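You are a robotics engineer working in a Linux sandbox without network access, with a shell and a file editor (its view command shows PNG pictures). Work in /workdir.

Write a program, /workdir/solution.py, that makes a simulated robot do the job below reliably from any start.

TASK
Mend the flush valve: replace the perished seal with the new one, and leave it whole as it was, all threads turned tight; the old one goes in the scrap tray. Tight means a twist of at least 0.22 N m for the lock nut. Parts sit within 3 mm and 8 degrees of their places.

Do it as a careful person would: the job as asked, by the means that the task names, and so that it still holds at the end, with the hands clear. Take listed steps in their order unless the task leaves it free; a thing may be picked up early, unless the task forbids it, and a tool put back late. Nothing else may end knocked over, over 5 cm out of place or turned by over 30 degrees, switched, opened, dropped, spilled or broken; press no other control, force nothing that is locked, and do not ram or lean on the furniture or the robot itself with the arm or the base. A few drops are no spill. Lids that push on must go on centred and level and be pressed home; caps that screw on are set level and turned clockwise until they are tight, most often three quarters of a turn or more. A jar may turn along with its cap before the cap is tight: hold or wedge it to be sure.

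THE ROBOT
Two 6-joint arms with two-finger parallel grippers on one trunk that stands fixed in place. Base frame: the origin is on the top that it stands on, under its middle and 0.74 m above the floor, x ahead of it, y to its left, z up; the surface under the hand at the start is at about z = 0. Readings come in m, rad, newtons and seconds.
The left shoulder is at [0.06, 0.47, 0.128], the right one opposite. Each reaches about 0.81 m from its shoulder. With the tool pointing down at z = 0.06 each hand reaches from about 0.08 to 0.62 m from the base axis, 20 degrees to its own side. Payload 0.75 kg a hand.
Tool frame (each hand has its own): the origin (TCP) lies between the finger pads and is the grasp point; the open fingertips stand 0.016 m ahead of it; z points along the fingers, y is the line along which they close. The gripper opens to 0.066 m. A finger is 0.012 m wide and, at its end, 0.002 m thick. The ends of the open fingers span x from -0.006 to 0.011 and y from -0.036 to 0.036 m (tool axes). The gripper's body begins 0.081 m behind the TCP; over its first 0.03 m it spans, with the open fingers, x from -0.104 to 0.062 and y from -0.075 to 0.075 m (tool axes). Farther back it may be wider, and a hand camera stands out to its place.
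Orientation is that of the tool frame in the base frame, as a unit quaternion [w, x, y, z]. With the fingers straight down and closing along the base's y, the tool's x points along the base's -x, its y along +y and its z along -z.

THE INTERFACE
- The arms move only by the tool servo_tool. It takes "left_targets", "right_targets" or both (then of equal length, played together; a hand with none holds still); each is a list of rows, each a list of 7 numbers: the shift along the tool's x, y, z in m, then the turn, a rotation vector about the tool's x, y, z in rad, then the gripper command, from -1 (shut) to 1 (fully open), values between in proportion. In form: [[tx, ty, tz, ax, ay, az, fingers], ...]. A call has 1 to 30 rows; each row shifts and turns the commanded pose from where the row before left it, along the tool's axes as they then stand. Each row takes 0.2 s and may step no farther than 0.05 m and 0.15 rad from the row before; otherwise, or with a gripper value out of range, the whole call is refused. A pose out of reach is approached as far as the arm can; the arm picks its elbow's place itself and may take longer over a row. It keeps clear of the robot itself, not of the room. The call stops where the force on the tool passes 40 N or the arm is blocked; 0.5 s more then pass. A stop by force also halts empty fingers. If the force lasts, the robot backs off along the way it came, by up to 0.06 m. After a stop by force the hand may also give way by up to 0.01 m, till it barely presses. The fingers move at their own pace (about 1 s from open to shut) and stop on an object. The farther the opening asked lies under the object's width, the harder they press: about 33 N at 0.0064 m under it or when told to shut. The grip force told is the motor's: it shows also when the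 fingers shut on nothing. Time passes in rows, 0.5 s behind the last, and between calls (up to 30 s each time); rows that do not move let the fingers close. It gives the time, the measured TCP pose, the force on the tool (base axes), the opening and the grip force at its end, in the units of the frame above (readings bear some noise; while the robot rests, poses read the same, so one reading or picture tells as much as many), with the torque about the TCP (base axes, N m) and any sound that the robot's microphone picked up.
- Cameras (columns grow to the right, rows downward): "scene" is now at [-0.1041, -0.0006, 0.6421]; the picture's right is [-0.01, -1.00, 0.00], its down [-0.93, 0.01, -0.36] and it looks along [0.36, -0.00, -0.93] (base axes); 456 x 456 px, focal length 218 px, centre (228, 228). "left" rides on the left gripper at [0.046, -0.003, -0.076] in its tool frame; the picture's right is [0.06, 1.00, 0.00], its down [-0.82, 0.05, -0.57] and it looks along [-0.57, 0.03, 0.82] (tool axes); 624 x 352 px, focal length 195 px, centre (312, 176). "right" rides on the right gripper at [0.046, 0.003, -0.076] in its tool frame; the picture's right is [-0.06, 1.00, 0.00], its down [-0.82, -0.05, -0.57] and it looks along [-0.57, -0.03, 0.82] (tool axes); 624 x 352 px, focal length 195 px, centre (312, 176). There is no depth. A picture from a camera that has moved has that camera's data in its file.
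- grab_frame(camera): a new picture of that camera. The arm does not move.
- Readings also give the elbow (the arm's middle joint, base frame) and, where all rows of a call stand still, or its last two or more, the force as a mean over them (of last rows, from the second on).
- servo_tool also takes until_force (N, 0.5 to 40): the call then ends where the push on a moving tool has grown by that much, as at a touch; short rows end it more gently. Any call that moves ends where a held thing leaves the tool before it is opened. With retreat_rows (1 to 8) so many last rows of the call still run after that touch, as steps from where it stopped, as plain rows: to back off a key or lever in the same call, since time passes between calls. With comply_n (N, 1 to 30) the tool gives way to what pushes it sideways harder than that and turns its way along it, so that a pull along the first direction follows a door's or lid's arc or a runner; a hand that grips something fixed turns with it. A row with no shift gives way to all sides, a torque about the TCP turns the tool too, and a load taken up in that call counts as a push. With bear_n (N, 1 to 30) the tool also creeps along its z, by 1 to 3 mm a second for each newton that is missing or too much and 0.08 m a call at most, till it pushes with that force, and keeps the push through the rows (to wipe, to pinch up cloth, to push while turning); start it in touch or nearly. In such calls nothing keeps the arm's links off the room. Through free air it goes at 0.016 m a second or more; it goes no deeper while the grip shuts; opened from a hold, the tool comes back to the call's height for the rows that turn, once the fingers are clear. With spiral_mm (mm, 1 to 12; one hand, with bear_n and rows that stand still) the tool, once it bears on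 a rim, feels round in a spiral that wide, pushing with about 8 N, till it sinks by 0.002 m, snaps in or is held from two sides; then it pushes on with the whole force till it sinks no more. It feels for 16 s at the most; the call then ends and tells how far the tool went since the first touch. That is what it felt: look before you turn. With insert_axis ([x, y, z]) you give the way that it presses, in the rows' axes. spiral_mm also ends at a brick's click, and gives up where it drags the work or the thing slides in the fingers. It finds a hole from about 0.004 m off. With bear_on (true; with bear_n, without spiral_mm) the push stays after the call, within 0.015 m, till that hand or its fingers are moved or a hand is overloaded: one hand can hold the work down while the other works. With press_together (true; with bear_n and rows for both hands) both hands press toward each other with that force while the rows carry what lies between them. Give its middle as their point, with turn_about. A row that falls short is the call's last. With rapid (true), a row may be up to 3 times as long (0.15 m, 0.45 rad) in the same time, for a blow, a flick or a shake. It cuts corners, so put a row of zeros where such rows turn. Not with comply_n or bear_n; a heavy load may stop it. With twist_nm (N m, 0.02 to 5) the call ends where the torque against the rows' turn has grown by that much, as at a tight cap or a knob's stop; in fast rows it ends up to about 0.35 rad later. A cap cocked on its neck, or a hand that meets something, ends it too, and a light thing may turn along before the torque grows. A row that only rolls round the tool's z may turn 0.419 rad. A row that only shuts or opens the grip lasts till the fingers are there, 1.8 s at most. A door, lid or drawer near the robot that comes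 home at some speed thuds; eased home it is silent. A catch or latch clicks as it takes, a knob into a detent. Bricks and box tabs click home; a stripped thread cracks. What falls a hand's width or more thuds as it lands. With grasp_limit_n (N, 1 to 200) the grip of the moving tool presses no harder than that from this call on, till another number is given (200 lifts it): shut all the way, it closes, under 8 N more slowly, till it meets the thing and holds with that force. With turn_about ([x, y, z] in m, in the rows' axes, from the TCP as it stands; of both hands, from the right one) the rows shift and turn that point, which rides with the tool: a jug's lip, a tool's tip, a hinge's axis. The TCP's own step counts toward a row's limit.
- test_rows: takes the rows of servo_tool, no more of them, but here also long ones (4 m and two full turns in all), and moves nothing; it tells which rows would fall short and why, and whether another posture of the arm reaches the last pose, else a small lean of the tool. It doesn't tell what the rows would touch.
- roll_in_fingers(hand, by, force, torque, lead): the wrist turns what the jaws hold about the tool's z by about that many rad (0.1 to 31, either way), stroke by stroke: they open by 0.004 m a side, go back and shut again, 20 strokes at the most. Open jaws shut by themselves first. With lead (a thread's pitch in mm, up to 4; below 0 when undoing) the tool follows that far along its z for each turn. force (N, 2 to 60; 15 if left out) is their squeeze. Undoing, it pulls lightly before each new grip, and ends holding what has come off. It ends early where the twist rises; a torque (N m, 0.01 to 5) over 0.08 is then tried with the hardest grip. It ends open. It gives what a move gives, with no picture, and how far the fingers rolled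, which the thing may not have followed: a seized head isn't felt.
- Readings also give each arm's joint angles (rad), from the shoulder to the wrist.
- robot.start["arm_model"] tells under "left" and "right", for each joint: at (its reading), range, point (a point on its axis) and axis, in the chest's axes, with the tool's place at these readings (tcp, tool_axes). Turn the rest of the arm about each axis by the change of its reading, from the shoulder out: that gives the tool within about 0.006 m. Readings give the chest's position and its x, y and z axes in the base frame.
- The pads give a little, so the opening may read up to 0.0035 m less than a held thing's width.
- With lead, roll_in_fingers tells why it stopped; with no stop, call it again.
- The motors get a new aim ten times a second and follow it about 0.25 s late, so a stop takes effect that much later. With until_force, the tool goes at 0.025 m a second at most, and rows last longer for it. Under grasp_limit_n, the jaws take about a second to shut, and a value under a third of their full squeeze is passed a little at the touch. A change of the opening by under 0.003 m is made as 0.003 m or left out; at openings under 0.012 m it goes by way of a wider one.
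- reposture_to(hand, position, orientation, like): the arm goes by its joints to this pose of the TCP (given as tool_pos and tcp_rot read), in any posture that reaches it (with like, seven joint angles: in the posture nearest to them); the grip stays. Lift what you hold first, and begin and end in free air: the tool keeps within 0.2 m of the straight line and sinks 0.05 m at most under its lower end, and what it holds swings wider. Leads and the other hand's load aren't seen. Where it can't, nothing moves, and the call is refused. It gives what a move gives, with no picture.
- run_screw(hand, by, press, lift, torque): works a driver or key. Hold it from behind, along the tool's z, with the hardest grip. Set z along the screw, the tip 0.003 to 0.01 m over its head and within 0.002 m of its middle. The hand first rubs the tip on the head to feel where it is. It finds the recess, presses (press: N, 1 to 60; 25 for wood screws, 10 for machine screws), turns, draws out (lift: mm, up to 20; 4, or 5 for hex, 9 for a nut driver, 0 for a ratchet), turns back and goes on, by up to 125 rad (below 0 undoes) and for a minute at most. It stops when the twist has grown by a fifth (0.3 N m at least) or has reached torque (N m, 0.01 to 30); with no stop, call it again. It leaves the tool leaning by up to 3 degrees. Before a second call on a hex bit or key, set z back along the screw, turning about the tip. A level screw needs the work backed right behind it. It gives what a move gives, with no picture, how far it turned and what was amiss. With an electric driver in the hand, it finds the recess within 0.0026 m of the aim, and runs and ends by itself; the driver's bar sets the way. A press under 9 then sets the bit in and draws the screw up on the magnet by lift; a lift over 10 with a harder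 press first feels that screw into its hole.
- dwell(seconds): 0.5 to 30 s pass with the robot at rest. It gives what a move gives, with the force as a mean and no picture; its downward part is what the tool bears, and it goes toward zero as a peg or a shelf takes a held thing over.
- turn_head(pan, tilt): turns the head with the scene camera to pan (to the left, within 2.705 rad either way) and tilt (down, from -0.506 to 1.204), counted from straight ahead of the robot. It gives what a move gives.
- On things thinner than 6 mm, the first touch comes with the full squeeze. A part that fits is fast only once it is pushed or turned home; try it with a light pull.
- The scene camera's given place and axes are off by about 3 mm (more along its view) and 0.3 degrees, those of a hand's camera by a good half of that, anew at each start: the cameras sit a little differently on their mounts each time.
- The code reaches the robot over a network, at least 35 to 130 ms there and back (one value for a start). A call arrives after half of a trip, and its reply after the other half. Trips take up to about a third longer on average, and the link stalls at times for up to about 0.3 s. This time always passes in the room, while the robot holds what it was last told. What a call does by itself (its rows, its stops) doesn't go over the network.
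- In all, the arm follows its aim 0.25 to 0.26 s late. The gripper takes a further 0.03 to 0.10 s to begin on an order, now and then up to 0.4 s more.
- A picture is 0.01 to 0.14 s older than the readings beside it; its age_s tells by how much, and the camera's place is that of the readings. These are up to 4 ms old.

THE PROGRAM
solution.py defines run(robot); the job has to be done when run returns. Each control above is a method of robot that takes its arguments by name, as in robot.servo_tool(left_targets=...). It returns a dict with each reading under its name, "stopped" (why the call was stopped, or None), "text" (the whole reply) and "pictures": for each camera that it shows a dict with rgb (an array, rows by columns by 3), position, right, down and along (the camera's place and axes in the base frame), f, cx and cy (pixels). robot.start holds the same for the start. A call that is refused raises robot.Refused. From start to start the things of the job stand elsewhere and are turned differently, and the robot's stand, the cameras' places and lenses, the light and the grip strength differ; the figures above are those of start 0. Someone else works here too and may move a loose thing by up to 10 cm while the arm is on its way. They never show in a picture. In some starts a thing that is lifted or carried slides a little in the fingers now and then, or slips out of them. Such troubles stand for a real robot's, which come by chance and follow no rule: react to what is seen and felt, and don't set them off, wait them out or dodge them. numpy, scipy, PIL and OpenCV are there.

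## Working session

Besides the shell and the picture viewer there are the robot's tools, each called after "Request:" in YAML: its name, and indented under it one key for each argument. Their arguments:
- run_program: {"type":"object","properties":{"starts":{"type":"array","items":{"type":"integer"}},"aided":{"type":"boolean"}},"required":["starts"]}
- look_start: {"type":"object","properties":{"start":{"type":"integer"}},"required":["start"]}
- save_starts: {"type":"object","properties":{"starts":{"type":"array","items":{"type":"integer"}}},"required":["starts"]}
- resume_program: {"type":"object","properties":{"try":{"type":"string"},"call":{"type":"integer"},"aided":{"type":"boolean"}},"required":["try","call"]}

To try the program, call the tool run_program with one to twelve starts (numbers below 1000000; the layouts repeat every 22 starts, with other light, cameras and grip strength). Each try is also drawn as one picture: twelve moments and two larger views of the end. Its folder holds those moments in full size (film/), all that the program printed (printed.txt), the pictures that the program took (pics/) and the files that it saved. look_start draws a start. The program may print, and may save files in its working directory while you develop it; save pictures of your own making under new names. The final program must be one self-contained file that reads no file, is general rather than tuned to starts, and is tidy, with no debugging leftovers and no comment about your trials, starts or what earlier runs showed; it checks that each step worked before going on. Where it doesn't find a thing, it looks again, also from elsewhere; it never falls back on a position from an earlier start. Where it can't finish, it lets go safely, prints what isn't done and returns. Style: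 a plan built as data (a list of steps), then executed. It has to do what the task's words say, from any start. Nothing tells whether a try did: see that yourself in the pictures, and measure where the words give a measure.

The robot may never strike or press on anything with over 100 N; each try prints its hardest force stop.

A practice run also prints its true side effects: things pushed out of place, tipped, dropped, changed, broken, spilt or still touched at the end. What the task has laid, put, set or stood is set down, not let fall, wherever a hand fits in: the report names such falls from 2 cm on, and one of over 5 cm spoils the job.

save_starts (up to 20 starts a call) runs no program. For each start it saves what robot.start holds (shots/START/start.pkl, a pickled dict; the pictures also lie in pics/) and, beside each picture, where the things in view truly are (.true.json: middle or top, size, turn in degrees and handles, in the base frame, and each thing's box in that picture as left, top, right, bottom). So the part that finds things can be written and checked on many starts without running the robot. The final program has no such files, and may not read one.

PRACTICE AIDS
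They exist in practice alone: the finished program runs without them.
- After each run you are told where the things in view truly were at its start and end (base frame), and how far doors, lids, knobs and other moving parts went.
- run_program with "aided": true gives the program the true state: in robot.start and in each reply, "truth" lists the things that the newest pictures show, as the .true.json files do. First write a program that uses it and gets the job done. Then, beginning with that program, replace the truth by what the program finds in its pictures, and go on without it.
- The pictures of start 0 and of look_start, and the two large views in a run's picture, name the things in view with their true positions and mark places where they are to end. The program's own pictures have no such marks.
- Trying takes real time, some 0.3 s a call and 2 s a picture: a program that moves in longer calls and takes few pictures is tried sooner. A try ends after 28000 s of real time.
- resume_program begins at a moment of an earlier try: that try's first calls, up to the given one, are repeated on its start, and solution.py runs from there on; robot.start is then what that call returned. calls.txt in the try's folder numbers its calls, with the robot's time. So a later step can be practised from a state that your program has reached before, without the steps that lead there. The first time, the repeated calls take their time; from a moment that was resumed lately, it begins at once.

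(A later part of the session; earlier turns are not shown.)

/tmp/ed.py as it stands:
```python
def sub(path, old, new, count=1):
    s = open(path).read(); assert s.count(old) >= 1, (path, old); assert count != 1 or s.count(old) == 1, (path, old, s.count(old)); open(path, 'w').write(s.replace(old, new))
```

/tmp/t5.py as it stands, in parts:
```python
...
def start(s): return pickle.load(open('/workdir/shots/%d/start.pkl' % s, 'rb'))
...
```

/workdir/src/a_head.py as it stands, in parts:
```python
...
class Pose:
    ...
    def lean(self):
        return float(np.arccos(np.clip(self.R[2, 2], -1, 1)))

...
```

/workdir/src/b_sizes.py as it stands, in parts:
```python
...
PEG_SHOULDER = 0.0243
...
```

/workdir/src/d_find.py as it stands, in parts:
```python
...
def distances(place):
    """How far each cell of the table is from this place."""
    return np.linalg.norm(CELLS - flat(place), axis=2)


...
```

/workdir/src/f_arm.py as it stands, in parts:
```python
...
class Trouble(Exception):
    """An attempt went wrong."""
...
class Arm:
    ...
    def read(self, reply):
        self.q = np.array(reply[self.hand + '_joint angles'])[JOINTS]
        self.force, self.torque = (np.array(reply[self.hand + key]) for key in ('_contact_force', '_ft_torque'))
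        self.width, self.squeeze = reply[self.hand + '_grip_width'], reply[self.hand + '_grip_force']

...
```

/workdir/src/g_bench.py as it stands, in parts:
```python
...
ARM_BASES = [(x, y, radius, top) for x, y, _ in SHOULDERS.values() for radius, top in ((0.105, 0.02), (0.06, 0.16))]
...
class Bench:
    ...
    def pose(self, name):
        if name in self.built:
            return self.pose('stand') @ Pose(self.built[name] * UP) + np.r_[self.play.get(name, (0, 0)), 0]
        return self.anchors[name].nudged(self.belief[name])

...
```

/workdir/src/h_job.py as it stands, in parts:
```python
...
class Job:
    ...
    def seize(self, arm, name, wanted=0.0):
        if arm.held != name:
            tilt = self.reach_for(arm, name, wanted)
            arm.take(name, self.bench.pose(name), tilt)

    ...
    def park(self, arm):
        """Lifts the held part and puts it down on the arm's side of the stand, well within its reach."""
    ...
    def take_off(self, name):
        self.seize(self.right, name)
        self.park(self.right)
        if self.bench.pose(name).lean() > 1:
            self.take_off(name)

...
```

```bash
cd /workdir && cat src/g_bench.py; cat src/z_dev.py
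```

```text
# ---------------------------------------------------------------- the things on the table

SETTLED = spread(0.0015, 0.0002, 0.002, 3 * DEG)
SHIFTED = spread(0.005, 0.0002, 0.002, 8 * DEG)
TUMBLED = spread(0.005, 0.005, 4 * DEG, 4 * DEG)
ARM_BASES = [(x, y, radius, top) for x, y, _ in SHOULDERS.values() for radius, top in ((0.105, 0.02), (0.06, 0.16))]
LOW_THINGS = (0.0, 0.0, 9.0, 0.028)


class Bench:
    """Where the things are. `built` has the height of each part that is on the stand's rod."""

    def __init__(self, belief):
        self.belief, self.anchors, self.fixtures, self.room = belief, {}, list(ARM_BASES), None
        self.built = {name: PARTS[name].seat for name in ('old seal', 'tube', 'cage', 'float', 'head', 'nut')}
        self.play = {}

    def pose(self, name):
        if name in self.built:
            return self.pose('stand') @ Pose(self.built[name] * UP) + np.r_[self.play.get(name, (0, 0)), 0]
        return self.anchors[name].nudged(self.belief[name])

    def lay(self, name, pose, doubt):
        self.forget(name)
        self.anchors[name] = pose
        self.belief.reset(name, doubt)

    def forget(self, name):
        for record in (self.built, self.anchors, self.play):
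            record.pop(name, None)

    def stack(self, name):
        return [(SHAPES[name], 0.0)] + [(SHAPES[part], z) for part, z in self.built.items() if name == 'stand']

    def screens(self, name, height):
        """The rest of the valve, as it may hide a part that is at this height on the rod."""
        return [(Screen(shape.drums / MM), z - height) for shape, z in self.stack('stand') if shape is not SHAPES[name]]

    def sight(self, arm, view, name):
        """Measures a thing in a view from the hand. False if it isn't about where it is believed to be."""
        for moved in (False, True):
            if moved:
                self.belief.loosen(name, SHIFTED)
            guess = self.pose(name)
            slopes = {name: np.eye(6), **arm.slopes(guess.p)}
            prior = self.belief.doubt(slopes) + carried(arm.JITTER, guess.p - arm.tool().p)
            fit = (wide_fit if moved else Fit)(view, self.stack(name), guess, prior)
            if fit.overall > 0.65 and fit.surprise < (60 if moved and fit.overall > 0.85 else 30):
                self.belief.learn(slopes, prior, fit)
                view.camera = arm.camera()
                if name == 'stand':
                    self.play = dict(zip(self.built, fit.shifts[1:]))
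                return True
        return False

    def fit_on_rod(self, view, name):
        """The fit of a part near the height where it is believed to be, if the view shows it there."""
        shape = SHAPES[name]
        fit = Fit(view, [(shape, 0.0), *self.screens(name, self.built[name])], self.pose(name),
                  spread(shape.play + 0.0003, 0.002, 0.006, 0.05))
        return fit if fit.overall > 0.65 and fit.surprise < 50 and tinted(view, name, fit.pose) else None

    def gauge(self, view, name):
        """Measures how high a part is on the rod. False if the view doesn't show it there."""
        fit = self.fit_on_rod(view, name)
        if fit:
            self.built[name] = max(self.built[name] + fit.delta[2], PARTS[name].seat)
        return fit is not None

    def search_rod(self, view, name):
        """Believes a part to be on the rod if the valve's outline fits better with it, at some height, than without."""
        def evidence():
            fit = Fit(view, self.stack('stand'), self.pose('stand'), spread(0.001, 0.001, 0.003, 0.01))
            return fit.count * (fit.overall - 0.67)

        self.forget(name)
        without, finds, part = evidence(), [], PARTS[name]
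        for height in np.arange(part.seat, part.gates[0] + 0.001, 0.003):
            self.built[name] = height
            if self.gauge(view, name) and evidence() > without:
                finds.append((evidence() + 15 * self.home(name), self.built[name]))
        self.forget(name)
        if finds:
            self.built[name] = max(finds)[1]

    @staticmethod
    def ways_to_stand(view, name, area):
        """Guesses (pose, covariance, merit) for the stand or the tray, wherever the view shows its colour."""
        steps = (-0.02, 0.0, 0.02) if name == 'stand' else (0.0,)
        for place in patches(view, name, 0.06, 0.014, area)[:2]:
            for x, y, yaw in product(steps, steps, np.arange(-90, 90, 22.5) * DEG):
                yield upright(place + (x, y, 0), yaw), spread(0.008, 0.004, 0.015, 12 * DEG), 0.0

    def ways_to_lie(self, view, name, area):
        """The same for a part, which may also lean, lie on its side or be upside down, and be on the stand's plate."""
        shape = SHAPES[name]
        (radius, _, top), (neck, _, end) = shape.drums[[0, -1]]
        ways = [(0.0, 1, 0.015), (0.3, 6, 0.1), (0.7, 8, 0.1)]
        ways += [(np.pi / 2 + np.arctan2(radius - neck, end - top), 12, 0.05)] * int(end > 0.01)
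        ways += [(np.pi, 1, 0.015)] * (name in ('head', 'cage'))
        levels = [(0.0, area, 0.0), (PLATE_TOP, area & (distances(self.pose('stand').p) < 0.09), -0.03)]
        levels += [(PEG_SHOULDER, area, 0.1)] * (name == 'new seal')
        for (level, there, merit), (lean, headings, play) in product(levels, ways):
            middle = shape.rested(level * UP, turn([lean, 0, 0])).carry((end / 2 if headings > 1 else top) * UP)
            prior = spread(max(0.008, 0.2 * end * np.sin(lean)), 0.003, play, 0.18)
            for place, k in product(patches(view, name, radius, middle[2], there)[:4], range(headings)):
                guess = shape.rested(place + level * UP, turn(lean * toward(2 * np.pi * k / headings)))
                yield guess, carried(prior, -end / 2 * guess.R[:, 2]), merit - 0.1 * (lean > 0)

    def area(self, name):
        """Where a thing can be: a part of the valve only on what was bare table, or by the stand or in the tray."""
        if name in ('stand', 'tray', 'new seal'):
            return np.ones(CELLS.shape[:2], bool)
        return (self.room > 0) | (distances(self.pose('stand').p) < 0.2) | (distances(self.pose('tray').p) < 0.09)

    def search(self, view, name, area=True):
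        """Looks for a thing all over a view, and believes it to be where it fits best."""
        for other in self.anchors.keys() - {name}:
            for shape, z in self.stack(other):
                view.cover(self.pose(other) @ Pose(z * UP), shape.hulls())
        ways = self.ways_to_lie if name in PARTS else self.ways_to_stand
        finds = []
        for guess, prior, merit in ways(view, name, area & self.area(name)):
            fit = Fit(view, self.stack(name), guess, prior)
            overlap = likeness(view, name, fit.pose) if name in PARTS and fit.overall > 0.7 else 0.0
            if fit.overall > 0.7 and (overlap > 0.35 or name not in PARTS):
                merit += overlap + (fit.overall + fit.sharpness) / 2 + 0.12 * np.log(fit.count) - 0.005 * fit.surprise
                finds.append((merit, guess, fit.pose))
        if not finds:
            return False
        _, guess, pose = max(finds, key=lambda find: find[0])
        if guess.lean() > 0:
            self.lay(name, pose, TUMBLED)
        else:
            yaw = self.pose(name).yaw() if name in PARTS and name in self.anchors else pose.yaw()
            self.lay(name, upright(flat(pose.p) + guess.p[2] * UP, yaw), SHIFTED)
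        return True

    def home(self, name):
        return name in self.built and self.built[name] < PARTS[name].seat + 0.0025

    def ground(self, name):
        """The height of the wide, level surface under a part, which the fingertips have to stay above."""
        lowest = self.pose(name).carry(np.vstack(SHAPES[name].hulls()))[:, 2].min()
        return PLATE_TOP if abs(lowest - PLATE_TOP) < 0.005 else 0.0

    def in_tray(self, name):
        if name not in self.anchors:
            return False
        pose = self.pose('tray').inverse() @ self.pose(name)
        return (abs(pose.p) < (0.045, 0.03, 0.01)).all()

    def posts(self, without=()):
        """Upright cylinders (x, y, radius, top) that enclose the round things and fence the square ones."""
        posts = list(self.fixtures)
        for name in [*self.anchors, *self.built]:
            if name in without or (name in self.built and ('stand' in without or 'stand' not in self.anchors)):
                continue
            pose = self.pose(name)
            for r, low, high in SHAPES[name].drums:
                for x, y, z in pose.carry(np.outer((low, high), UP)):
                    posts.append((x, y, r, z + r * np.sin(pose.lean()) + 0.002))
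            for start, end in SHAPES[name].lines:
                posts += [(x, y, 0.004, z + 0.002) for x, y, z in pose.carry(np.linspace(start, end, 10))]
        return posts

    def free_spots(self, cost, room):
        """Bare places of the table with this much room, those whose cells cost least first."""
        cost = np.where(self.room < room, np.inf, cost - 0.6 * np.minimum(self.room, 0.09))
        for x, y, r, _ in self.posts():
            cost[distances((x, y)) < r + room] = np.inf
        while np.isfinite(cost.min()):
            spot = CELLS[np.unravel_index(cost.argmin(), cost.shape)]
            cost[distances(spot) < 0.03] = np.inf
            yield spot


def clearance(balls, posts):
    posts = np.array(posts)
    aside = np.linalg.norm(balls[:, None, :2] - posts[:, :2], axis=2) - posts[:, 2]
    above = balls[:, None, 2] - posts[:, 3]
    return (np.hypot(np.maximum(aside, 0), np.maximum(above, 0)) - balls[:, 3:]).min()


# ================================================================ development harness (not part of the final program)
import sys, pickle, time, base64, zlib, traceback
np.set_printoptions(precision=1, suppress=True, linewidth=250)
TN = {'nut': 'lock nut', 'head': 'valve head', 'float': 'half-flush float', 'cage': 'valve cage', 'tube': 'lift tube', 'old seal': 'perished seal', 'new seal': 'new seal', 'stand': 'flush valve stand', 'tray': 'scrap tray'}
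class Recorder:
    def __init__(s, robot, first=0):
        s.robot, s.start, s.n, s.log, s.last, s.truth = robot, robot.start, first, [], robot.start, {}
        s.Refused = robot.Refused
    def __getattr__(s, name):
        f = getattr(s.robot, name)
        def call(**kw):
            s.n += 1; r = f(**kw); s.last = r
            s.log.append((name, kw, {k: ({c: {a: b for a, b in p.items() if a != 'rgb'} for c, p in v.items()} if k == 'pictures' else v) for k, v in r.items()}))
            if name == 'grab_frame' and r.get('truth'): s.truth = {t['name']: t for t in r['truth'] if 'centre' in t}
            if r.get('stopped'): say('STOPPED', r['stopped'])
            for h in ('left', 'right'):
                if name == 'servo_tool' and h + '_targets' in kw and r[h + '_grip_force'] < 15 and .033 * (kw[h + '_targets'][-1][6] + 1) < r[h + '_grip_width'] - .006: say('EASED', h, r[h + '_grip_width'], r[h + '_grip_force'])
            for l in r.get('text', '').split('\n'):
                if 'sound' in l or 'hear' in l or 'microphone' in l: say('SOUND', l)
            return r
        return call
REC = None; SNAPS = {}
_print = print
def print(*a):
    if not globals().get('OFFLINE'):
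        with open('log.txt', 'a') as f: _print(*a, file=f)
    if globals().get('OFFLINE') or not str(a[0]).startswith('['): _print(*a)
def say(*a): print('[%d %.0fs]' % (REC.n, REC.last.get('time_s', -1)), *a)
def truth(name):
    t = REC.truth.get(TN[name])
    return '' if t is None else 'T(%d %d %d y%d t%d)' % (*(np.array(t['centre'][:2]) * 1e3).round(), round(t['foot_top_z'][0] * 1e3), t['yaw'], t['tilt'])
LASTFIT = []
_fit = Fit.__init__
def _f(s, *a):
    _fit(s, *a); LASTFIT.append(s); del LASTFIT[:-4]
Fit.__init__ = _f
def fs(f=None): f = f or LASTFIT[-1]; return 'ov%.2f sh%.2f su%.0f n%d' % (f.overall, f.sharpness, f.surprise, f.debug[0].count if hasattr(f, 'debug') else 0)
def ps(p): return '%s y%.0f t%.1f' % (p.p * 1e3, p.yaw() / DEG, p.lean() / DEG)
def hook(cls, name, after, before=None):
    f = getattr(cls, name)
    def g(s, *a, **k):
        b = before(s, *a, **k) if before else None
        r = f(s, *a, **k); after(s, r, b, *a, **k); return r
    setattr(cls, name, g)
hook(Bench, 'sight', lambda s, r, b, arm, view, name: say('  sight', name, r, fs(), 'moved', (s.pose(name).p - arm.tool().p - b) * 1e3, ps(s.pose(name)), truth(name)), lambda s, arm, view, name: s.pose(name).p - arm.tool().p)
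hook(Bench, 'search_rod', lambda s, r, b, view, name: say('  search_rod', name, s.built.get(name), truth(name)))
hook(Bench, 'gauge', lambda s, r, b, view, name: sys._getframe(2).f_code.co_name == 'search_rod' or say('  gauge', name, r, fs(), 'z %.1f -> %.1f' % (b * 1e3, s.built[name] * 1e3), truth(name)), lambda s, view, name: s.built[name])
hook(Bench, 'search', lambda s, r, b, view, name, *a: say('  search', name, r, ps(s.pose(name)) if r else '', truth(name)))
hook(Arm, 'measure_load', lambda s, r, b, view, stack: say('  load', s.held, fs(s.debug), 'grip', s.grip().p * 1e3, s.grip().R[:2, 2] / DEG, ps(s.load()), truth(s.held)))
hook(Arm, 'settle', lambda s, r, b, goal, tip=(0, 0, 0), within=0: say('  settle', REC.n - b[0], 'calls', b[1], '->', (s.tool().carry(np.array(tip)) - goal.carry(np.array(tip))) * 1e3, 'lean', s.tool().minus(goal)[3:] * 1e3), lambda s, goal, tip=(0, 0, 0), within=0: (REC.n, (s.tool().carry(np.array(tip)) - goal.carry(np.array(tip))) * 1e3))
hook(Arm, 'take', lambda s, r, b, name, pose, tilt=0, hardest=0: say('  take', name, 'tilt %.0f' % (tilt / DEG), 'w', s.width, 'gf', s.squeeze, 'F', s.force, 'T', s.torque * 100))
hook(Arm, 'move', lambda s, r, b, *poses, **k: say('  move%s' % ('*' if k.get('touching') else ''), poses[-1].p * 1e3, 'miss', (s.tool().p - poses[-1].p) * 1e3, 'F', s.force, 'foot %.1f' % (s.load().p[2] * 1e3) if s.held else ''))
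hook(Arm, 'roll', lambda s, r, b, angle, **k: say('  roll %.3f' % angle, k, 'got %.3f' % (s.roll_angle() - b), 'F', s.force, 'T', s.torque * 100, 'w', s.width) if s.held else None, lambda s, *a, **k: s.roll_angle())
hook(Arm, 'find_mount', lambda s, r, b: say('mount', s.hand, fs(), s.camera_seat.p * 1e3))
def freeze(o):
    if isinstance(o, (Pose, Belief, Bench, Arm, Chain, Job)): return ('OBJ', type(o).__name__, {k: freeze(v) for k, v in o.__dict__.items() if k not in ('robot', 'arms', 'debug') and not (k == 'belief' and not isinstance(o, Bench))})
    if isinstance(o, dict): return {k: freeze(v) for k, v in o.items()}
    if isinstance(o, np.ndarray) and o.size > 20000: return o.astype(np.float16)
    return o
def thaw(o):
    if isinstance(o, tuple) and len(o) == 3 and isinstance(o[0], str) and o[0] == 'OBJ':
        x = object.__new__(globals()[o[1]]); x.__dict__.update({k: thaw(v) for k, v in o[2].items()}); return x
    if isinstance(o, dict): return {k: thaw(v) for k, v in o.items()}
    if isinstance(o, np.ndarray) and o.dtype == np.float16: return o.astype(np.float32)
    return o
def dump():
    if not globals().get('OFFLINE'): pickle.dump(dict(log=REC.log, snaps=SNAPS, start=REC.start), open('rec.pkl', 'wb'))
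_carry_out, _run, _Job = carry_out, run, Job
def carry_out(job, step):
    index = FULL.index(step)
    SNAPS.setdefault(index, (REC.n, zlib.compress(pickle.dumps(freeze(job))))); dump()
    say('STEP', index, step.aim, 'real %.0f' % (time.time() - T0), 'offsets', job.bench.belief['right', 'offset'] * 1e3)
    if globals().get('BEFORE'): BEFORE(job, index)
    return _carry_out(job, step)
_recover = Job.recover
def _rec(job, name):
    key = 100 + len([k for k in SNAPS if k >= 100]); SNAPS[key] = (REC.n, zlib.compress(pickle.dumps(freeze(job)))); dump()
    say('RECOVER', name, 'snapshot', key); return _recover(job, name)
Job.recover = _rec
FULL = list(PLAN)
def run(robot):
    global REC, T0, Job
    T0 = time.time(); resume = globals().get('RESUME'); first = 0
    REC = Recorder(robot, resume[1] if resume else 0)
    if resume:
        first = resume[0]; job = thaw(pickle.loads(zlib.decompress(base64.b64decode(resume[2])))); job.robot = REC; job.arms = job.right, job.left
        for a in job.arms: a.robot, a.belief = REC, job.bench.belief; job.__dict__.setdefault('tilts_tried', set())
        Job = lambda r: job
    PLAN[:] = FULL[first:globals().get('LAST', 99)]
    try:
        if resume and resume[3]:
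            try: job.recover(PLAN[0].thing)
            except Trouble as t: say('TROUBLE', t)
        _run(REC)
    except Exception: print(traceback.format_exc())
    finally:
        PLAN[:] = FULL; Job = _Job; say('END real %.0f' % (time.time() - T0)); dump()
if globals().get('JOINTLOG'):
    hook(Arm, 'follow', lambda s, r, b, goals, touching=False, **k: say('     follow travel', (goals[-1] - b[0]) * 1e3, 'miss', (s.q - goals[-1]) * 1e3, 'aimed', (s.aim - goals[-1]) * 1e3, 'middle', b[1] * 1e3), lambda s, *a, **k: (s.q, s.middle))
```

```bash
cd /workdir && sed -n 1,330p src/h_job.py
```

```text
# ---------------------------------------------------------------- the job

SLANT = 42 * DEG        # at this tilt the hand's body passes the rod while the fingers carry a seal along it
TILTS = (0, -25, 25, -50, 42, -130)  # degrees, for parts that have fallen; the last is for one that is upside down
SWING = 2.9             # how far the hand rolls to either side
FLAT = 30 * DEG         # from one flat of the nut to the next
TIGHT = 0.22            # N m
WRIST_FRICTION = 0.15   # N m of the torque reading, at the most
ABOVE_ROD = ROD_TOP + 0.022
PECKS = [np.zeros(3)] + [r * toward(2.4 * k) for r, count in ((0.0012, 5), (0.0022, 9)) for k in range(count)]


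class Job:
    def __init__(self, robot):
        self.robot = robot
        belief = Belief()
        self.bench = Bench(belief)
        self.right, self.left = self.arms = Arm(robot, 'right', belief), Arm(robot, 'left', belief)
        self.tilts_tried = set()

    # ---- getting about

    def travel(self, arm, goal):
        """Takes the hand to a pose on a low way that clears everything, leaving and arriving vertically."""
        start, last = arm.tool(), arm.chain.posture(goal)
        if norm(flat(goal.p - start.p)) < 0.012 and norm(goal.minus(start)[3:]) < 0.1:
            arm.move(goal)
            return
        posts = self.bench.posts() + [LOW_THINGS]
        count = int(max(norm(flat(goal.p - start.p)) / 0.025, norm(last - arm.q) / 0.15)) + 1
        way, q = [], arm.q
        for share in np.linspace(0, 1, count + 1):
            place = flat(start.p + share * (goal.p - start.p)) + min(start.p[2], goal.p[2]) * UP
            between = arm.chain.forward(arm.q + share * (last - arm.q))[0]
            pose = Pose(place, turn((arm.chain.radial(place) - arm.chain.radial(between.p)) * UP) @ between.R)
            q = arm.chain.inverse(pose, q)
            while clearance(arm.balls(q, arm.width), posts) < 0.018:
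                pose = pose + 0.005 * UP
                q = arm.chain.inverse(pose, q)
            way.append(pose)
        floor = np.array([pose.p[2] for pose in way])
        floor[[0, -1]] = np.maximum(floor[[0, -1]], (start.p[2], goal.p[2]))
        apart = abs(np.arange(count + 1)[:, None] - np.arange(count + 1))
        heights = (floor - 0.04 * np.maximum(apart - 1, 0)).max(1)
        way = [Pose(flat(pose.p) + z * UP, pose.R) for pose, z in zip(way, heights)]
        way[0], way[-1] = Pose(way[0].p, start.R), Pose(way[-1].p, goal.R)
        if arm.move(*way, goal, pace=0.03 if arm.held else 0.04):
            raise Trouble('the %s hand met something on its way' % arm.hand)

    def withdraw(self, arm):
        place = arm.chain.points[0] * (1, 0.9, 0) + (0.24, 0, 0.32)
        if norm(arm.tool().p - place) > 0.12:
            self.travel(arm, Pose(place, hand_axes(arm.chain.radial(place))))

    def rise(self, arm, height):
        tool = arm.tool()
        if tool.p[2] < height - 0.005:
            arm.move(Pose(flat(tool.p) + height * UP, tool.R))

    def stance(self, arm, pose_for, heading, without, turns=range(-180, 180, 15), ample=0.03):
        """The heading near this one at which the arm has most room for a pose, and that room."""
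        posts, best = self.bench.posts(without) + [MAST], (-np.inf, None, None)
        for extra in sorted(np.array(turns) * DEG, key=abs):
            if ample - 0.006 * abs(extra) <= best[0]:
                break
            pose = pose_for(heading + extra)
            if headroom(pose) < 0.006:
                continue
            try:
                q = arm.chain.posture(pose)
                arm.chain.posture(pose + 0.06 * UP)
            except Trouble:
                continue
            room = clearance(arm.balls(q, OPEN), posts)
            merit = min(room, ample) - 0.006 * abs(extra)
            if merit > best[0]:
                best = merit, heading + extra, room
        if best[1] is None:
            raise Trouble('the %s hand cannot get there' % arm.hand)
        return best[1:]

    # ---- finding

    def scene(self, pan=0.0):
        self.robot.turn_head(pan=pan, tilt=1.2)
        picture = self.robot.grab_frame(camera='scene')['pictures']['scene']
        return View(picture, camera_pose(picture))

    def look(self, arm):
        threaded = arm.held and self.on_rod(arm)
        return arm.look(self.bench.screens(arm.held, arm.load().p[2]) if threaded else ())

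    def look_from(self, arm, place, tilt=0.0):
        heading, _ = self.stance(arm, lambda h: Pose(place, hand_axes(h, tilt)), arm.chain.radial(place), ())
        self.travel(arm, Pose(place, hand_axes(heading, tilt)))
        return self.look(arm)

    def outlooks(self):
        """Views of the table from the head, with the arms out of the way, and then from the hands."""
        for pan in (0.0, -0.6, 0.6):
            for arm in self.arms:
                self.withdraw(arm)
            yield self.scene(pan)
        for x, y in ((0.3, -0.35), (0.15, -0.27), (0.26, -0.15), (0.02, -0.25)):
            yield self.look_from(self.right, np.array([x, y, 0.26]), 0.3)
        self.withdraw(self.right)
        yield self.look_from(self.left, np.array([0.28, 0.2, 0.26]), 0.3)

    def examine(self, name):
        """Looks down on a part from a safe height to see how it lies."""
        place = flat(self.bench.pose(name).carry(PARTS[name].height / 2 * UP))
        arm, other = self.arms if norm(place - SHOULDERS['right']) < 0.6 else self.arms[::-1]
        self.withdraw(other)
        for height in (0.07 + PARTS[name].height, 0.24):
            with suppress(Trouble):
                if self.bench.search(self.look_from(arm, place + height * UP), name, distances(place) < 0.12):
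                    return True
        return False

    def seek(self, name):
        for view in self.outlooks():
            if self.bench.search(view, name) and (name not in PARTS or self.examine(name)):
                return
        if name in PARTS:
            self.bench.forget(name)
        raise Trouble('the %s was not found' % name)

    def approach(self, arm, name, pose_for):
        """Takes the hand to a pose near a thing and sees it from there, wherever it has got to."""
        for _ in range(6):
            if name not in self.bench.anchors:
                self.seek(name)
            self.withdraw(self.left if arm is self.right else self.right)
            self.travel(arm, pose_for())
            view = self.look(arm)
            if self.bench.sight(arm, view, name):
                if norm(pose_for().p - arm.tool().p) < 0.012:
                    return view
            elif not self.bench.search(view, name):
                self.seek(name)
        raise Trouble('the %s could not be made out' % name)

    def check(self, arm, name):
        view = self.look(arm)
        if not self.bench.sight(arm, view, name):
            raise Trouble('the %s is not where it was' % name)
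        return view

    def look_down_rod(self):
        arm = self.right

        def pose_for():
            top = self.bench.pose('stand').carry((ROD_TOP + 0.045) * UP)
            heading, _ = self.stance(arm, lambda h: Pose(top, hand_axes(h)), arm.chain.radial(top), ['stand'])
            return Pose(top, hand_axes(heading))

        return self.approach(arm, 'stand', pose_for)

    # ---- picking and putting

    def grasp(self, name, heading, tilt):
        """The tool's pose for taking a part where it lies, tilted this far from the part's axis."""
        pose, part = self.bench.pose(name), PARTS[name]
        axes = pose.tipping() @ hand_axes(heading, tilt)
        if tilt:
            waist = pose.carry(part.waist * UP)
            low = waist[2] - self.bench.ground(name) < 0.011
            return Pose(waist - axes @ ((0.0005, 0, 0.0125) if low else (0.003, 0, 0.008)), axes)
        return Pose(pose.carry(part.grip * UP) - axes[:, 0] * (0.005 if part.height < 0.01 else 0), axes)

    def choose_grasp(self, arm, name, wanted, shunned):
        """Heading and tilt for taking a part: the tilt that is wanted, unless the way it lies forbids it."""
        pose, on_rod = self.bench.pose(name), name in self.bench.built
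        askance = pose.lean() > 0.13
        fingertips, floor = both_fingers(FINGERTIP, OPEN) * MM, self.bench.ground(name) - 0.0035
        others = sorted(np.array(TILTS + (-70, -90) * (PARTS[name].height > 0.05)) * DEG, key=shunned.__contains__)
        choices = []
        for tilt in [wanted] * (not askance) + others * (not on_rod):
            heading = bearing(pose.R[:, 2]) if askance else arm.chain.radial(pose.p) - (np.pi / 2 if tilt else 0)
            turns = [a for a in range(-180, 180, 15) if not askance or abs(np.sin(a * DEG) * np.sin(pose.lean())) < 0.4
                     and self.grasp(name, heading + a * DEG, tilt).carry(fingertips)[:, 2].min() > floor]
            beyond = 0.06 * (on_rod and not tilt)
            with suppress(Trouble):
                heading, room = self.stance(arm, lambda h: self.grasp(name, h, tilt) + beyond * toward(h), heading,
                                            ['stand' if on_rod else name], turns)
                choices.append((room, heading, tilt))
                if room > 0.003:
                    break
        if not choices or max(choices)[0] < -0.008:
            raise Trouble('the %s hand cannot get at the %s' % (arm.hand, name))
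        return max(choices)[1:]

    def reach_for(self, arm, name, wanted=0.0):
        """Brings the open fingers round a part. Returns the tilt that the hand has to it."""
        bench, on_rod, shunned = self.bench, name in self.bench.built, set(self.tilts_tried)
        thing = 'stand' if on_rod else name
        heading = tilt = None

        def hover():
            nonlocal heading, tilt
            heading, tilt = self.choose_grasp(arm, name, wanted, shunned)
            self.tilts_tried.add(tilt)
            grasp = self.grasp(name, heading, tilt)
            return grasp + max(0.045, (ROD_TOP + 0.042 - grasp.p[2]) * on_rod) * UP

        arm.opening = min(PARTS[name].width + 0.03, OPEN)
        self.approach(arm, thing, hover)
        for height in (0.15, 0.08, 0.02) if on_rod and tilt else (0.025,):
            if self.grasp(name, heading, tilt).p[2] + height < arm.tool().p[2]:
                arm.move(self.grasp(name, heading, tilt) + height * UP, pace=0.02)
                self.check(arm, thing)
        goal = self.grasp(name, heading, tilt)
        if arm.move(goal, pace=0.012) or norm(arm.tool().p - goal.p) > 0.015:
            raise Trouble('the fingers do not get round the %s' % name)
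        if bench.pose(name).carry(PARTS[name].waist * UP)[2] < bench.ground(name) + 0.0055 and 'seal' in name:
            arm.press(0.0015)
        else:
            self.check(arm, thing)
            arm.settle(self.grasp(name, heading, tilt), within=0.0008)
        return tilt

    def seize(self, arm, name, wanted=0.0):
        if arm.held != name:
            tilt = self.reach_for(arm, name, wanted)
            arm.take(name, self.bench.pose(name), tilt)

    def pick(self, arm, name, tilt=0.0):
        """Takes a part at this tilt and lifts it. One that can only be taken otherwise is stood in the open first."""
        for _ in range(4):
            self.seize(arm, name, tilt)
            if arm.tilt == tilt:
                self.lift(arm)
                return
            self.park(arm)
        raise Trouble('the %s cannot be taken' % name)

    def lift(self, arm):
        """Lifts the held part clear of what it sat on."""
        bench, name, start = self.bench, arm.held, arm.load().p
        bench.forget(name)
        self.tilts_tried.clear()
        if not self.on_rod(arm):
            if name == 'new seal' and abs(start[2] - PEG_SHOULDER) < 0.005:
                bench.fixtures.append((*start[:2], 0.03, 0.036))
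            arm.move(arm.tool() + 0.03 * UP, pace=0.01)
            self.look(arm)
            return
        bench.belief.loosen('stand', SETTLED * 0.2)
        for stride in [0.02] + [0.04 if arm.tilt else 0.2] * 7:
            height = min(arm.load().p[2] + stride, ABOVE_ROD)
            arm.move(self.over_rod(arm, height), pace=0.006 if arm.tilt else 0.01)
            if arm.load().p[2] < height - 0.006:
                arm.relax()
                raise Trouble('the %s sticks on the rod' % name)
            view = self.look(arm)
            if arm.load().p[2] > ABOVE_ROD - 0.008:
                return
            if arm.tilt:
                bench.sight(arm, view, 'stand')
        raise Trouble('the %s does not come off the rod' % name)

    def on_rod(self, arm):
        foot = arm.load().p
        return norm(flat(foot - self.bench.pose('stand').p)) < 0.012 and foot[2] < ABOVE_ROD - 0.008

    def over_rod(self, arm, height, aside=0.0):
        """The tool's pose, turned as it is, that has the held part's foot on the rod's axis."""
        return arm.tool() + (self.bench.pose('stand').carry(height * UP) + aside - arm.load().p)

    @staticmethod
    def carrying(arm, foot, heading):
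        """The tool's pose that has the held part's foot here, and rights the part if it leans a little."""
        axes, grip = hand_axes(heading, arm.tilt), arm.grip()
        if arm.tilt < -2:   # held from below, it goes on its side to be taken anew
            axes = hand_axes(heading, arm.tilt + np.pi / 2)
            return Pose(foot + PARTS[arm.held].width / 2 * UP - axes @ grip.p, axes)
        righting = np.cross(axes @ grip.R[:, 2], UP)
        limit = 3 * DEG if arm.tilt and PARTS[arm.held].height < 0.01 else 8 * DEG
        axes = turn(righting / max(norm(righting) / limit, 1)) @ axes
        return Pose(foot - axes @ grip.p, axes)

    def put(self, arm, foot, heading):
        """Stands the held part on a level surface and sees that it stays there."""
        name = arm.held
        self.travel(arm, self.carrying(arm, foot, heading) + 0.022 * UP)
        self.look(arm)
        goal = self.carrying(arm, foot, heading)
        rim = arm.grip().carry(arc(SHAPES[name].drums[0, 0], 0.0)[0])
        lowest = goal.carry(np.vstack([rim, both_fingers(FINGERTIP, arm.width) * MM]))[:, 2].min()
        goal = goal + max(foot[2] - lowest, 0) * UP
        arm.move(goal + 0.004 * UP, pace=0.01)
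        arm.move(goal + -0.0015 * UP, pace=0.003, touching=True)
        if arm.tool().p[2] > goal.p[2] + 0.010:
            self.bench.room[distances(foot) < 0.04] = 0
            raise Trouble('something is in the way of the %s' % name)
        load = arm.load()
        if load.lean() < 1:
            self.bench.lay(name, upright(flat(load.p) + foot[2] * UP, load.yaw()), spread(0.003, 0.0003, 0.003, 0))
        else:
            self.bench.lay(name, load, TUMBLED)
        arm.let_go()
        arm.move(arm.tool() + 0.035 * UP, pace=0.015)
        self.check(arm, name)

    def put_aside(self, arm, cost, room):
        """Puts the held part on the bare spot of least cost where there is room for the hand."""
        for spot in self.bench.free_spots(cost, room):
            try:
                heading, spare = self.stance(arm, lambda h: self.carrying(arm, spot, h),
                                             arm.chain.radial(spot) - (np.pi / 2 if arm.tilt > 0 else 0), ())
            except Trouble:
                continue
            if spare > 0.015:
                self.put(arm, spot, heading)
                return
        raise Trouble('there is no room for the %s' % arm.held)

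    def park(self, arm):
        """Lifts the held part and puts it down on the arm's side of the stand, well within its reach."""
        self.lift(arm)
        stand, shoulder = self.bench.pose('stand').p, SHOULDERS[arm.hand]
        awkward = np.maximum(abs(distances(shoulder) - 0.335) - 0.095, 0)
        aside = (CELLS[..., 1] - stand[1]) * np.sign(shoulder[1])
        suits = (awkward < 0.06) & (distances(stand) > 0.2) & (aside > 0.13) & (CELLS[..., 0] > 0.12)
        cost = np.where(suits, distances(stand) + 2 * awkward, np.inf)
        self.put_aside(arm, cost, SHAPES[arm.held].drums[0, 0] + 0.035)

    # ---- working along the rod
```

```bash
cd /workdir && sed -n 330,620p src/h_job.py
```

```text
    # ---- working along the rod

    def thread_on(self, arm):
        """Slides the held part down the rod as far as it goes, feeling for the way in where it catches."""
        name, part = arm.held, PARTS[arm.held]

        def above(heading, aside):
            foot = self.bench.pose('stand').carry(ABOVE_ROD * UP)
            return self.carrying(arm, foot + aside * toward(heading), heading)

        heading = self.heading_at_rod(arm, lambda h: above(h, 0.06))
        self.approach(arm, 'stand', lambda: above(heading, 0.075 if arm.tilt else 0.06 if name == 'cage' else 0.045))
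        if arm.askew():
            raise Trouble('the %s has shifted in the fingers' % name)
        arm.move(above(heading, 0.0), pace=0.02)
        offset = np.r_[self.bench.play.get('tube', (0, 0)), 0] if name in ('cage', 'float') else np.zeros(3)
        for gate in part.gates:
            arm.move(self.over_rod(arm, gate + 0.005, offset), pace=0.01)
            self.look(arm)
            arm.settle(self.over_rod(arm, gate + 0.004, offset), arm.grip().p)
            self.peck(arm, gate, offset)
        while name != 'nut' and arm.load().p[2] > part.seat + 0.0025:
            height = max(arm.load().p[2] - 0.035, part.seat - 0.002)
            arm.move(self.over_rod(arm, height, offset), pace=0.0045, touching=True, until_force=22)
            if arm.load().p[2] > height + 0.0045:
                self.look(arm)
                if arm.load().p[2] > max(height + 0.0045, part.seat + 0.0025):
                    self.peck(arm, arm.load().p[2], offset)
        self.bench.belief.loosen('stand', SETTLED * 0.2)

    def peck(self, arm, gate, offset):
        """Dips the held part at one spot after another till its foot gets below this height."""
        drift, dip = np.zeros(3), 0.006 if arm.held == 'new seal' else 0.0075
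        for spot in PECKS:
            low = self.over_rod(arm, gate - dip, offset + spot - drift)
            arm.move(low + (dip + 0.003) * UP, low, pace=0.004, touching=True)
            if arm.load().p[2] < gate - 0.45 * dip:
                return
            drift = (drift + flat(arm.tool().p - low.p)) / 2
        raise Trouble('the %s does not go down the rod' % arm.held)

    def heading_at_rod(self, arm, pose_for):
        """The heading for putting the held part on, which for a vertical hand turns it as it was on the stand."""
        stand = self.bench.pose('stand')
        if arm.tilt:
            foot = stand.carry(PARTS[arm.held].seat * UP)
            across = arm.chain.radial(stand.p) - np.pi / 2
            return self.stance(arm, lambda h: self.carrying(arm, foot, h), across, ['stand'])[0]
        restoring = stand.yaw() - (Pose(R=hand_axes(0.0)) @ arm.grip()).yaw()
        return self.stance(arm, pose_for, restoring, ['stand'], range(-180, 180, 60), ample=0.008)[0]

    # ---- turning the nut

    def grip_nut(self, roll, ahead=0.0):
        """Takes the nut anew with the hand rolled to this angle, `ahead` of the axis of rolling."""
        arm, bench = self.right, self.bench
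        if arm.held:
            arm.relax()
            arm.let_go()
        arm.roll(roll - arm.roll_angle())
        if not bench.gauge(self.check(arm, 'stand'), 'nut'):
            raise Trouble('the nut is not on the rod')
        heading = arm.tool().yaw() + np.pi
        arm.settle(self.grasp('nut', heading, 0.0) + ahead * toward(heading), (0, 0, 0.011))
        arm.take('nut', bench.pose('nut'), hardest=True)

    def turn_nut(self, angle, **options):
        """Turns the held nut; above zero is down the thread. Returns why it was stopped, if it was."""
        arm = self.right
        before = arm.roll_angle()
        self.bench.belief.loosen('stand', SETTLED)
        stopped = arm.roll(angle, **options)
        self.bench.built['nut'] -= (arm.roll_angle() - before) / (2 * np.pi) * PITCH
        return stopped

    def turns_lightly(self):
        self.turn_nut(-0.3)
        return abs(self.right.twist()) < WRIST_FRICTION + 0.08

    def break_free(self):
        """Short strokes, each from a fresh grip, till the nut turns lightly and the stand stays."""
        arm, bench, depth = self.right, self.bench, 0.0015
        for count in range(10):
            self.grip_nut(SWING - 0.3 * count, ahead=0.002)
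            yaw = bench.pose('stand').yaw()
            arm.press(depth)
            light = self.turns_lightly() and self.turns_lightly()
            self.check(arm, 'stand')
            turned = wrap(bench.pose('stand').yaw() - yaw)
            if turned > 0.12:
                self.turn_nut(turned, pace=0.06)
                depth = min(depth + 0.004, 0.012)
            arm.relax()
            if light and turned <= 0.12:
                return
        raise Trouble('the nut does not come loose')

    def comes_off(self):
        arm = self.right
        for _ in range(2):
            height = arm.tool().p[2]
            arm.press(-0.003)
            if arm.tool().p[2] < height + 0.0012 or arm.force[2] < -9.5:
                arm.relax()
                return False
        return True

    # ---- the actions of the plan

    def survey(self, name):
        for arm in self.arms:
            self.withdraw(arm)
        view = self.scene()
        if self.bench.room is None:
            self.bench.room = elbow_room(view)
        if not self.bench.search(view, name):
            self.seek(name)

    def unscrew(self, name):
        arm, bench = self.right, self.bench
        if name not in bench.built:
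            return
        self.reach_for(arm, name)
        self.break_free()
        for _ in range(14):
            self.grip_nut(SWING)
            self.turn_nut(-SWING - arm.roll_angle())
            if bench.built[name] > PARTS[name].seat + 0.006 and self.comes_off():
                return
        raise Trouble('the nut does not come off')

    def take_off(self, name):
        self.seize(self.right, name)
        self.park(self.right)
        if self.bench.pose(name).lean() > 1:
            self.take_off(name)

    def pass_over(self, name):
        """Lays a seal where both hands can reach it."""
        bench = self.bench
        if name not in (*bench.built, *bench.anchors, self.right.held, self.left.held):
            self.seek(name)
        if self.left.held or name in bench.anchors and norm(bench.pose(name).p - SHOULDERS['left']) < 0.56:
            return
        self.pick(self.right, name, self.right.tilt if self.right.held else SLANT * (name in bench.built))
        suits = ((distances(SHOULDERS['right']) < 0.66) & (distances(SHOULDERS['left']) < 0.555)
                 & (elbow_room(self.scene()) >= 0.06))
        self.put_aside(self.right, np.where(suits, distances((0.3, 0.0)), np.inf), 0.06)

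    def scrap(self, name):
        arm, bench = self.left, self.bench

        def heading():
            tray = bench.pose('tray')
            radial = arm.chain.radial(tray.p)
            return radial + wrap(2 * (tray.yaw() + np.pi / 2 - radial)) / 2

        if not bench.in_tray(name):
            self.pick(arm, name)
            self.approach(arm, 'tray', lambda: self.carrying(arm, bench.pose('tray').p + 0.075 * UP, heading()))
            self.put(arm, flat(bench.pose('tray').p) + TRAY_FLOOR * UP, heading())
        self.withdraw(arm)

    def put_on(self, name):
        arm, bench = self.right, self.bench
        if bench.home(name) or name == 'nut' and name in bench.built:
            return
        self.pick(arm, name, SLANT if name == 'new seal' else 0.0)
        self.thread_on(arm)
        bench.built[name] = arm.load().p[2]
        arm.let_go()
        arm.move(arm.tool() + 0.02 * UP, pace=0.01)
        if not bench.gauge(self.check(arm, 'stand'), name) or not (name == 'nut' or bench.home(name)):
            raise Trouble('the %s is not home' % name)
        if name != 'nut':
            bench.built[name] = PARTS[name].seat

    def screw_on(self, name):
        arm, bench = self.right, self.bench
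        self.reach_for(arm, name)
        for _ in range(14):
            self.grip_nut(-SWING)
            arm.press(0.0025)
            free = min((bench.built[name] - PARTS[name].seat - 0.0008) / PITCH * 2 * np.pi, SWING - arm.roll_angle())
            stopped = free > 0.4 and self.turn_nut(free, twist_nm=0.2)
            if not stopped and SWING - arm.roll_angle() > 0.1:
                stopped = self.turn_nut(SWING - arm.roll_angle(), pace=0.1, twist_nm=0.15)
            if stopped and bench.built[name] < PARTS[name].seat + 0.0015:
                return
        raise Trouble('the nut does not run down the thread')

    def tighten(self, name):
        """Turns the nut on in small steps, by its flats, well past the twist that counts as tight."""
        arm, bench, needed, depth = self.right, self.bench, TIGHT + WRIST_FRICTION, 0.002
        for _ in range(4):
            self.grip_nut(arm.roll_angle() % FLAT, ahead=0.002)
            yaw = bench.pose('stand').yaw()
            arm.press(depth)
            twists = [0.0, 0.0]
            while len(twists) < 14 and twists[-2] < needed + 0.1:
                self.turn_nut(0.02)
                twists = sorted(twists + [arm.twist()])
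            arm.relax()
            arm.let_go()
            if twists[-2] > needed and bench.home(name):
                return
            self.check(arm, 'stand')
            if wrap(yaw - bench.pose('stand').yaw()) > 0.08:
                depth += 0.004
        raise Trouble('the nut does not get tight')

    def inspect(self, name):
        view = self.look_down_rod()
        if not self.bench.gauge(view, name) or not self.bench.home(name):
            raise Trouble('the %s is not home' % name)
        for arm in self.arms:
            self.withdraw(arm)

    # ---- when an attempt has failed

    def recover(self, name):
        """Frees the hands that hold nothing, and finds out whether the part has ended up on the rod."""
        bench = self.bench
        if self.right.held == 'nut' and self.on_rod(self.right) and self.right.load().p[2] < ROD_TOP - 0.003:
            bench.built['nut'] = self.right.load().p[2]
            self.right.let_go()
        for arm in self.arms:
            if not arm.held:
                arm.set_opening(OPEN)
                self.rise(arm, 0.13)
                continue
            self.look(arm)
            if arm.askew():
                self.park(arm)
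        if name not in PARTS or name in bench.anchors or any(arm.held for arm in self.arms):
            return
        bench.forget(name)
        bench.search_rod(self.look_down_rod(), name)

    def give_up(self):
        """Sets down what the hands hold and takes them away."""
        for arm in self.arms:
            with suppress(Trouble):
                if arm.held:
                    self.park(arm)
            with suppress(Trouble):
                arm.let_go()
                self.withdraw(arm)


Step = namedtuple('Step', 'aim thing actions')
PLAN = [
    *[Step('find the ' + name, name, [Job.survey]) for name in ('stand', 'new seal', 'tray')],
    Step('unscrew the nut and take it off', 'nut', [Job.unscrew, Job.take_off]),
    *[Step('take off the ' + name, name, [Job.take_off]) for name in ('head', 'float', 'cage', 'tube')],
    Step('put the old seal in the scrap tray', 'old seal', [Job.pass_over, Job.scrap]),
    *[Step('put on the ' + name, name, [Job.put_on]) for name in ('new seal', 'tube', 'cage', 'float', 'head')],
    Step('screw the nut on tight', 'nut', [Job.put_on, Job.screw_on, Job.tighten, Job.inspect]),
]
ATTEMPTS = 6


def carry_out(job, step):
    """Tries a step till it has worked. Every action skips what it finds done already."""
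    for attempt in range(ATTEMPTS):
        try:
            if attempt:
                job.recover(step.thing)
            for action in step.actions:
                action(job, step.thing)
            return True
        except Trouble as trouble:
            print('While trying to %s: %s.' % (step.aim, trouble))
    return False


def run(robot):
    job = Job(robot)
    for index, step in enumerate(PLAN):
        if not carry_out(job, step):
            job.give_up()
            print('Not done:', '; '.join(left.aim for left in PLAN[index:]) + '.')
            return
    print('The valve has its new seal and its nut is tight; the old seal is in the scrap tray.')
```

```bash
cd /workdir && cat dev/ts.py; cat dev/trod.py; cat /tmp/drop.py; cat /tmp/drop1.py | head -20; cat dev/build.py
```

```text
# scene search on the saved starts
import pickle, glob, json, sys, os, time
for f in sorted(glob.glob('/workdir/src/[a-g]*.py')): exec(open(f).read())
np.set_printoptions(precision=1, suppress=True, linewidth=220)
ALL = []
_f = Fit.__init__
def f2(s, *a): _f(s, *a); ALL.append(s)
Fit.__init__ = f2
for s in [int(x) for x in sys.argv[1].split(',')] if len(sys.argv) > 1 else sorted(int(x) for x in os.listdir('/workdir/shots') if x.isdigit()):
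    st = pickle.load(open('/workdir/shots/%d/start.pkl' % s, 'rb')); p = st['pictures']['scene']; v = View(p, camera_pose(p))
    T = {t['name']: t for t in json.load(open('/workdir/shots/%d/pics/000_scene.true.json' % s))['things']}
    b = Bench(Belief()); b.room = elbow_room(v); out = []
    for name, tn in (('stand', 'flush valve stand'), ('new seal', 'new seal'), ('tray', 'scrap tray')):
        ALL.clear(); ok = b.search(v, name); t = T.get(tn) or (dict(T['lock nut'], yaw=90) if name == 'stand' else None)
        if t is None: out.append('%s hidden %s' % (name, ok)); continue
        c = np.array(t.get('centre', t.get('top')))
        if not ok: out.append('%s FAIL %.2f' % (name, max([f.overall for f in ALL] + [0]))); continue
        P = b.pose(name); dy = (P.yaw() / DEG - t['yaw'] + (90 if name == 'stand' else 0) + 90) % 180 - 90
        near = [f for f in ALL if norm(flat(f.pose.p - P.p)) < .02]; same = lambda f: abs(np.sin(f.pose.yaw() - P.yaw())) < .5
        a, o = max([f for f in near if same(f)], key=lambda f: f.sharpness), max([f for f in near if not same(f)] or [None], key=lambda f: f.sharpness if f else 0)
        out.append('%s e%s ov%.2f sh%.2f' % (name, (P.p - c)[:2] * 1e3, a.overall, a.sharpness) + (' z%.0f' % (P.p[2] * 1e3) if name == 'new seal' else ' dy%.0f other %s' % (dy, o and '%.2f %.2f' % (o.overall, o.sharpness))))
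    print(s, *out, sep=' | ')
# search_rod on the recorded views down the rod
import sys,re; args=sys.argv[1:]; sys.argv=['x']
exec(open('/workdir/dev/views.py').read())
from collections import Counter
C=Counter(); ORDER=['nut','head','float','cage','tube','old seal']
for d in sorted(glob.glob('/workdir/runs/'+args[0])):
    run=os.path.basename(d); F=frames(run); L=open(d+'/log.txt').read()
    for step,k in zip(range(3,9),ORDER):
        m=re.search(r'STEP %d .*?\[(\d+) -1s\]   sight stand True'%step,L,re.S)
        if not m: continue
        c=int(m[1])
        for name,there in [(k,True)]+([(ORDER[step-4],False)] if step>3 else [])+([('new seal',False)] if step==8 else []):
            job,arm,v=view_at(run,c,F[c]); b=job.bench
            if name=='new seal': continue
            b.forget(name); ok=b.sight(arm,v,'stand')
            if not ok: print(run,c,name,'stand not seen without it'); C[name,there,'no stand']+=1; continue
            t=time.time(); b.search_rod(v,name); got=b.built.get(name)
            res='ok' if (got is not None)==there and (not there or abs(got-PARTS[name].seat)<.0025) else 'WRONG'
            C[name,there,res]+=1
            if res!='ok': print(run,c,name,there,got,'%.1fs'%(time.time()-t))
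print(sorted(C.items()))


# dev only: lets chosen parts fall on their way, to practise the recovery
_send = Arm.send
DROPS = None
def send(arm, rows, **options):
    global DROPS, RNG
    if DROPS is None:
        RNG = np.random.default_rng(int(abs(REC.start['pictures']['scene']['rgb'][::9, ::9].astype(int).sum())))
        DROPS = list(WANTED) if not callable(WANTED) else WANTED(RNG)
        say('DROPS', DROPS)
    step = max(k for k in SNAPS if k < 100)
    caller = [sys._getframe(k).f_code.co_name for k in range(1, 7)]
    if arm.held and 'travel' in caller and len(rows) > 6 and (step, arm.held) in DROPS:
        DROPS.remove((step, arm.held))
        k = int(RNG.integers(2, min(len(rows), 28) - 2))
        name = arm.held
        rows = [list(r) for r in rows[:k + 2]]
        for r in rows[k:]: r[6] = OPEN
        arm.opening = OPEN
        _send(arm, rows); arm.held = None
        say('DROPPED', name, 'from', arm.tool().p * 1e3)
        arm.start_afresh()
        raise Trouble('the %s was dropped for practice' % name)
    return _send(arm, rows, **options)
Arm.send = send
WANTED = [(3, 'nut'), (4, 'head'), (5, 'float'), (6, 'cage'), (7, 'tube'), (8, 'old seal')]


# dev only: lets chosen parts fall on their way, to practise the recovery
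_send = Arm.send
DROPS = None
def send(arm, rows, **options):
    global DROPS, RNG
    if DROPS is None:
        RNG = np.random.default_rng(int(abs(REC.start['pictures']['scene']['rgb'][::9, ::9].astype(int).sum())))
        DROPS = list(WANTED) if not callable(WANTED) else WANTED(RNG)
        say('DROPS', DROPS)
    step = max(k for k in SNAPS if k < 100)
    caller = [sys._getframe(k).f_code.co_name for k in range(1, 7)]
    if arm.held and 'travel' in caller and len(rows) > 6 and (step, arm.held) in DROPS:
        DROPS.remove((step, arm.held))
        k = int(RNG.integers(2, min(len(rows), 28) - 2))
        name = arm.held
        rows = [list(r) for r in rows[:k + 2]]
        for r in rows[k:]: r[6] = OPEN
"""build.py [final] [last=N] [resume=RUN:STEP[:RECOVERY SNAPSHOT]] [out=FILE]"""
import sys, glob, pickle, base64
o = dict(a.split('=') if '=' in a else (a, 1) for a in sys.argv[1:])
s = ''.join(open(f).read() for f in sorted(glob.glob('/workdir/src/[a-y]*.py')))
if 'final' in o: s = ''.join(l for l in s.splitlines(True) if 'self.debug' not in l)
else:
    s += open('/workdir/src/z_dev.py').read()
    if 'last' in o: s += '\nLAST = %s\n' % o['last']
    if 'resume' in o:
        run, step, *key = o['resume'].split(':'); n, b = pickle.load(open('/workdir/runs/%s/rec.pkl' % run, 'rb'))['snaps'][int((key or [step])[0])]
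        s += '\nRESUME = (%s, %d, %r, %r)\n' % (step, n, base64.b64encode(b), bool(key)); print('resume at call', n)
    if 'extra' in o: s += open(o['extra']).read()
open(o.get('out', '/workdir/solution.py'), 'w').write(s)
```

```bash
cd /workdir && cat > /tmp/e13.py <<'EOF'
exec(open('/tmp/ed.py').read())
B='/workdir/src/g_bench.py'; J='/workdir/src/h_job.py'
sub(B, """`built` has the height of each part that is on the stand's rod.\"\"\"
""", """`built` has the height of each part that is on the stand's rod,
    `room` the bare table around each cell at the start, and `peg` the place the new seal was taken from.
    \"\"\"
""")
sub(B, "self.belief, self.anchors, self.fixtures, self.room = belief, {}, list(ARM_BASES), None", "self.belief, self.anchors, self.play, self.room, self.peg = belief, {}, {}, None, None")
sub(B, """'float', 'head', 'nut')}
        self.play = {}
""", """'float', 'head', 'nut')}
""")
sub(B, """        levels += [(PEG_SHOULDER, area, 0.1)] * (name == 'new seal')
""", """        if name == 'new seal':
            levels += [(PEG_SHOULDER, area, 0.25) if self.peg is None else
                       (PEG_SHOULDER, area & (distances(self.peg) < 0.03), 0.0)]
""")
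sub(B, "posts = list(self.fixtures)", "posts = ARM_BASES + ([] if self.peg is None else [(*self.peg[:2], 0.03, 0.036)])")
sub(J, "bench.fixtures.append((*start[:2], 0.03, 0.036))", "bench.peg = start")
sub(J, """        self.seize(self.right, name)
        self.park(self.right)
        if self.bench.pose(name).lean() > 1:
            self.take_off(name)
""", """        for _ in range(4):
            self.seize(self.right, name)
            self.park(self.right)
            if self.bench.pose(name).lean() < 1:
                return
        raise Trouble('the %s cannot be stood up' % name)
""")
EOF
python3 /tmp/e13.py; grep -n fixtures src/* dev/*.py; export OMP_NUM_THREADS=1 OPENBLAS_NUM_THREADS=1; (python3 dev/ts.py > /tmp/ts.txt; grep -c z24 /tmp/ts.txt; grep -v z24 /tmp/ts.txt) & (python3 dev/build.py; python3 dev/trod.py '01[34]_*' | tail); wait
```

```text
014_start109 5 nut stand not seen without it
[(('cage', False, 'ok'), 23), (('cage', True, 'ok'), 23), (('float', False, 'ok'), 23), (('float', True, 'ok'), 24), (('head', False, 'ok'), 24), (('head', True, 'ok'), 24), (('nut', False, 'ok'), 24), (('nut', True, 'no stand'), 1), (('nut', True, 'ok'), 23), (('old seal', True, 'ok'), 23), (('tube', False, 'ok'), 23), (('tube', True, 'ok'), 23)]
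40
```

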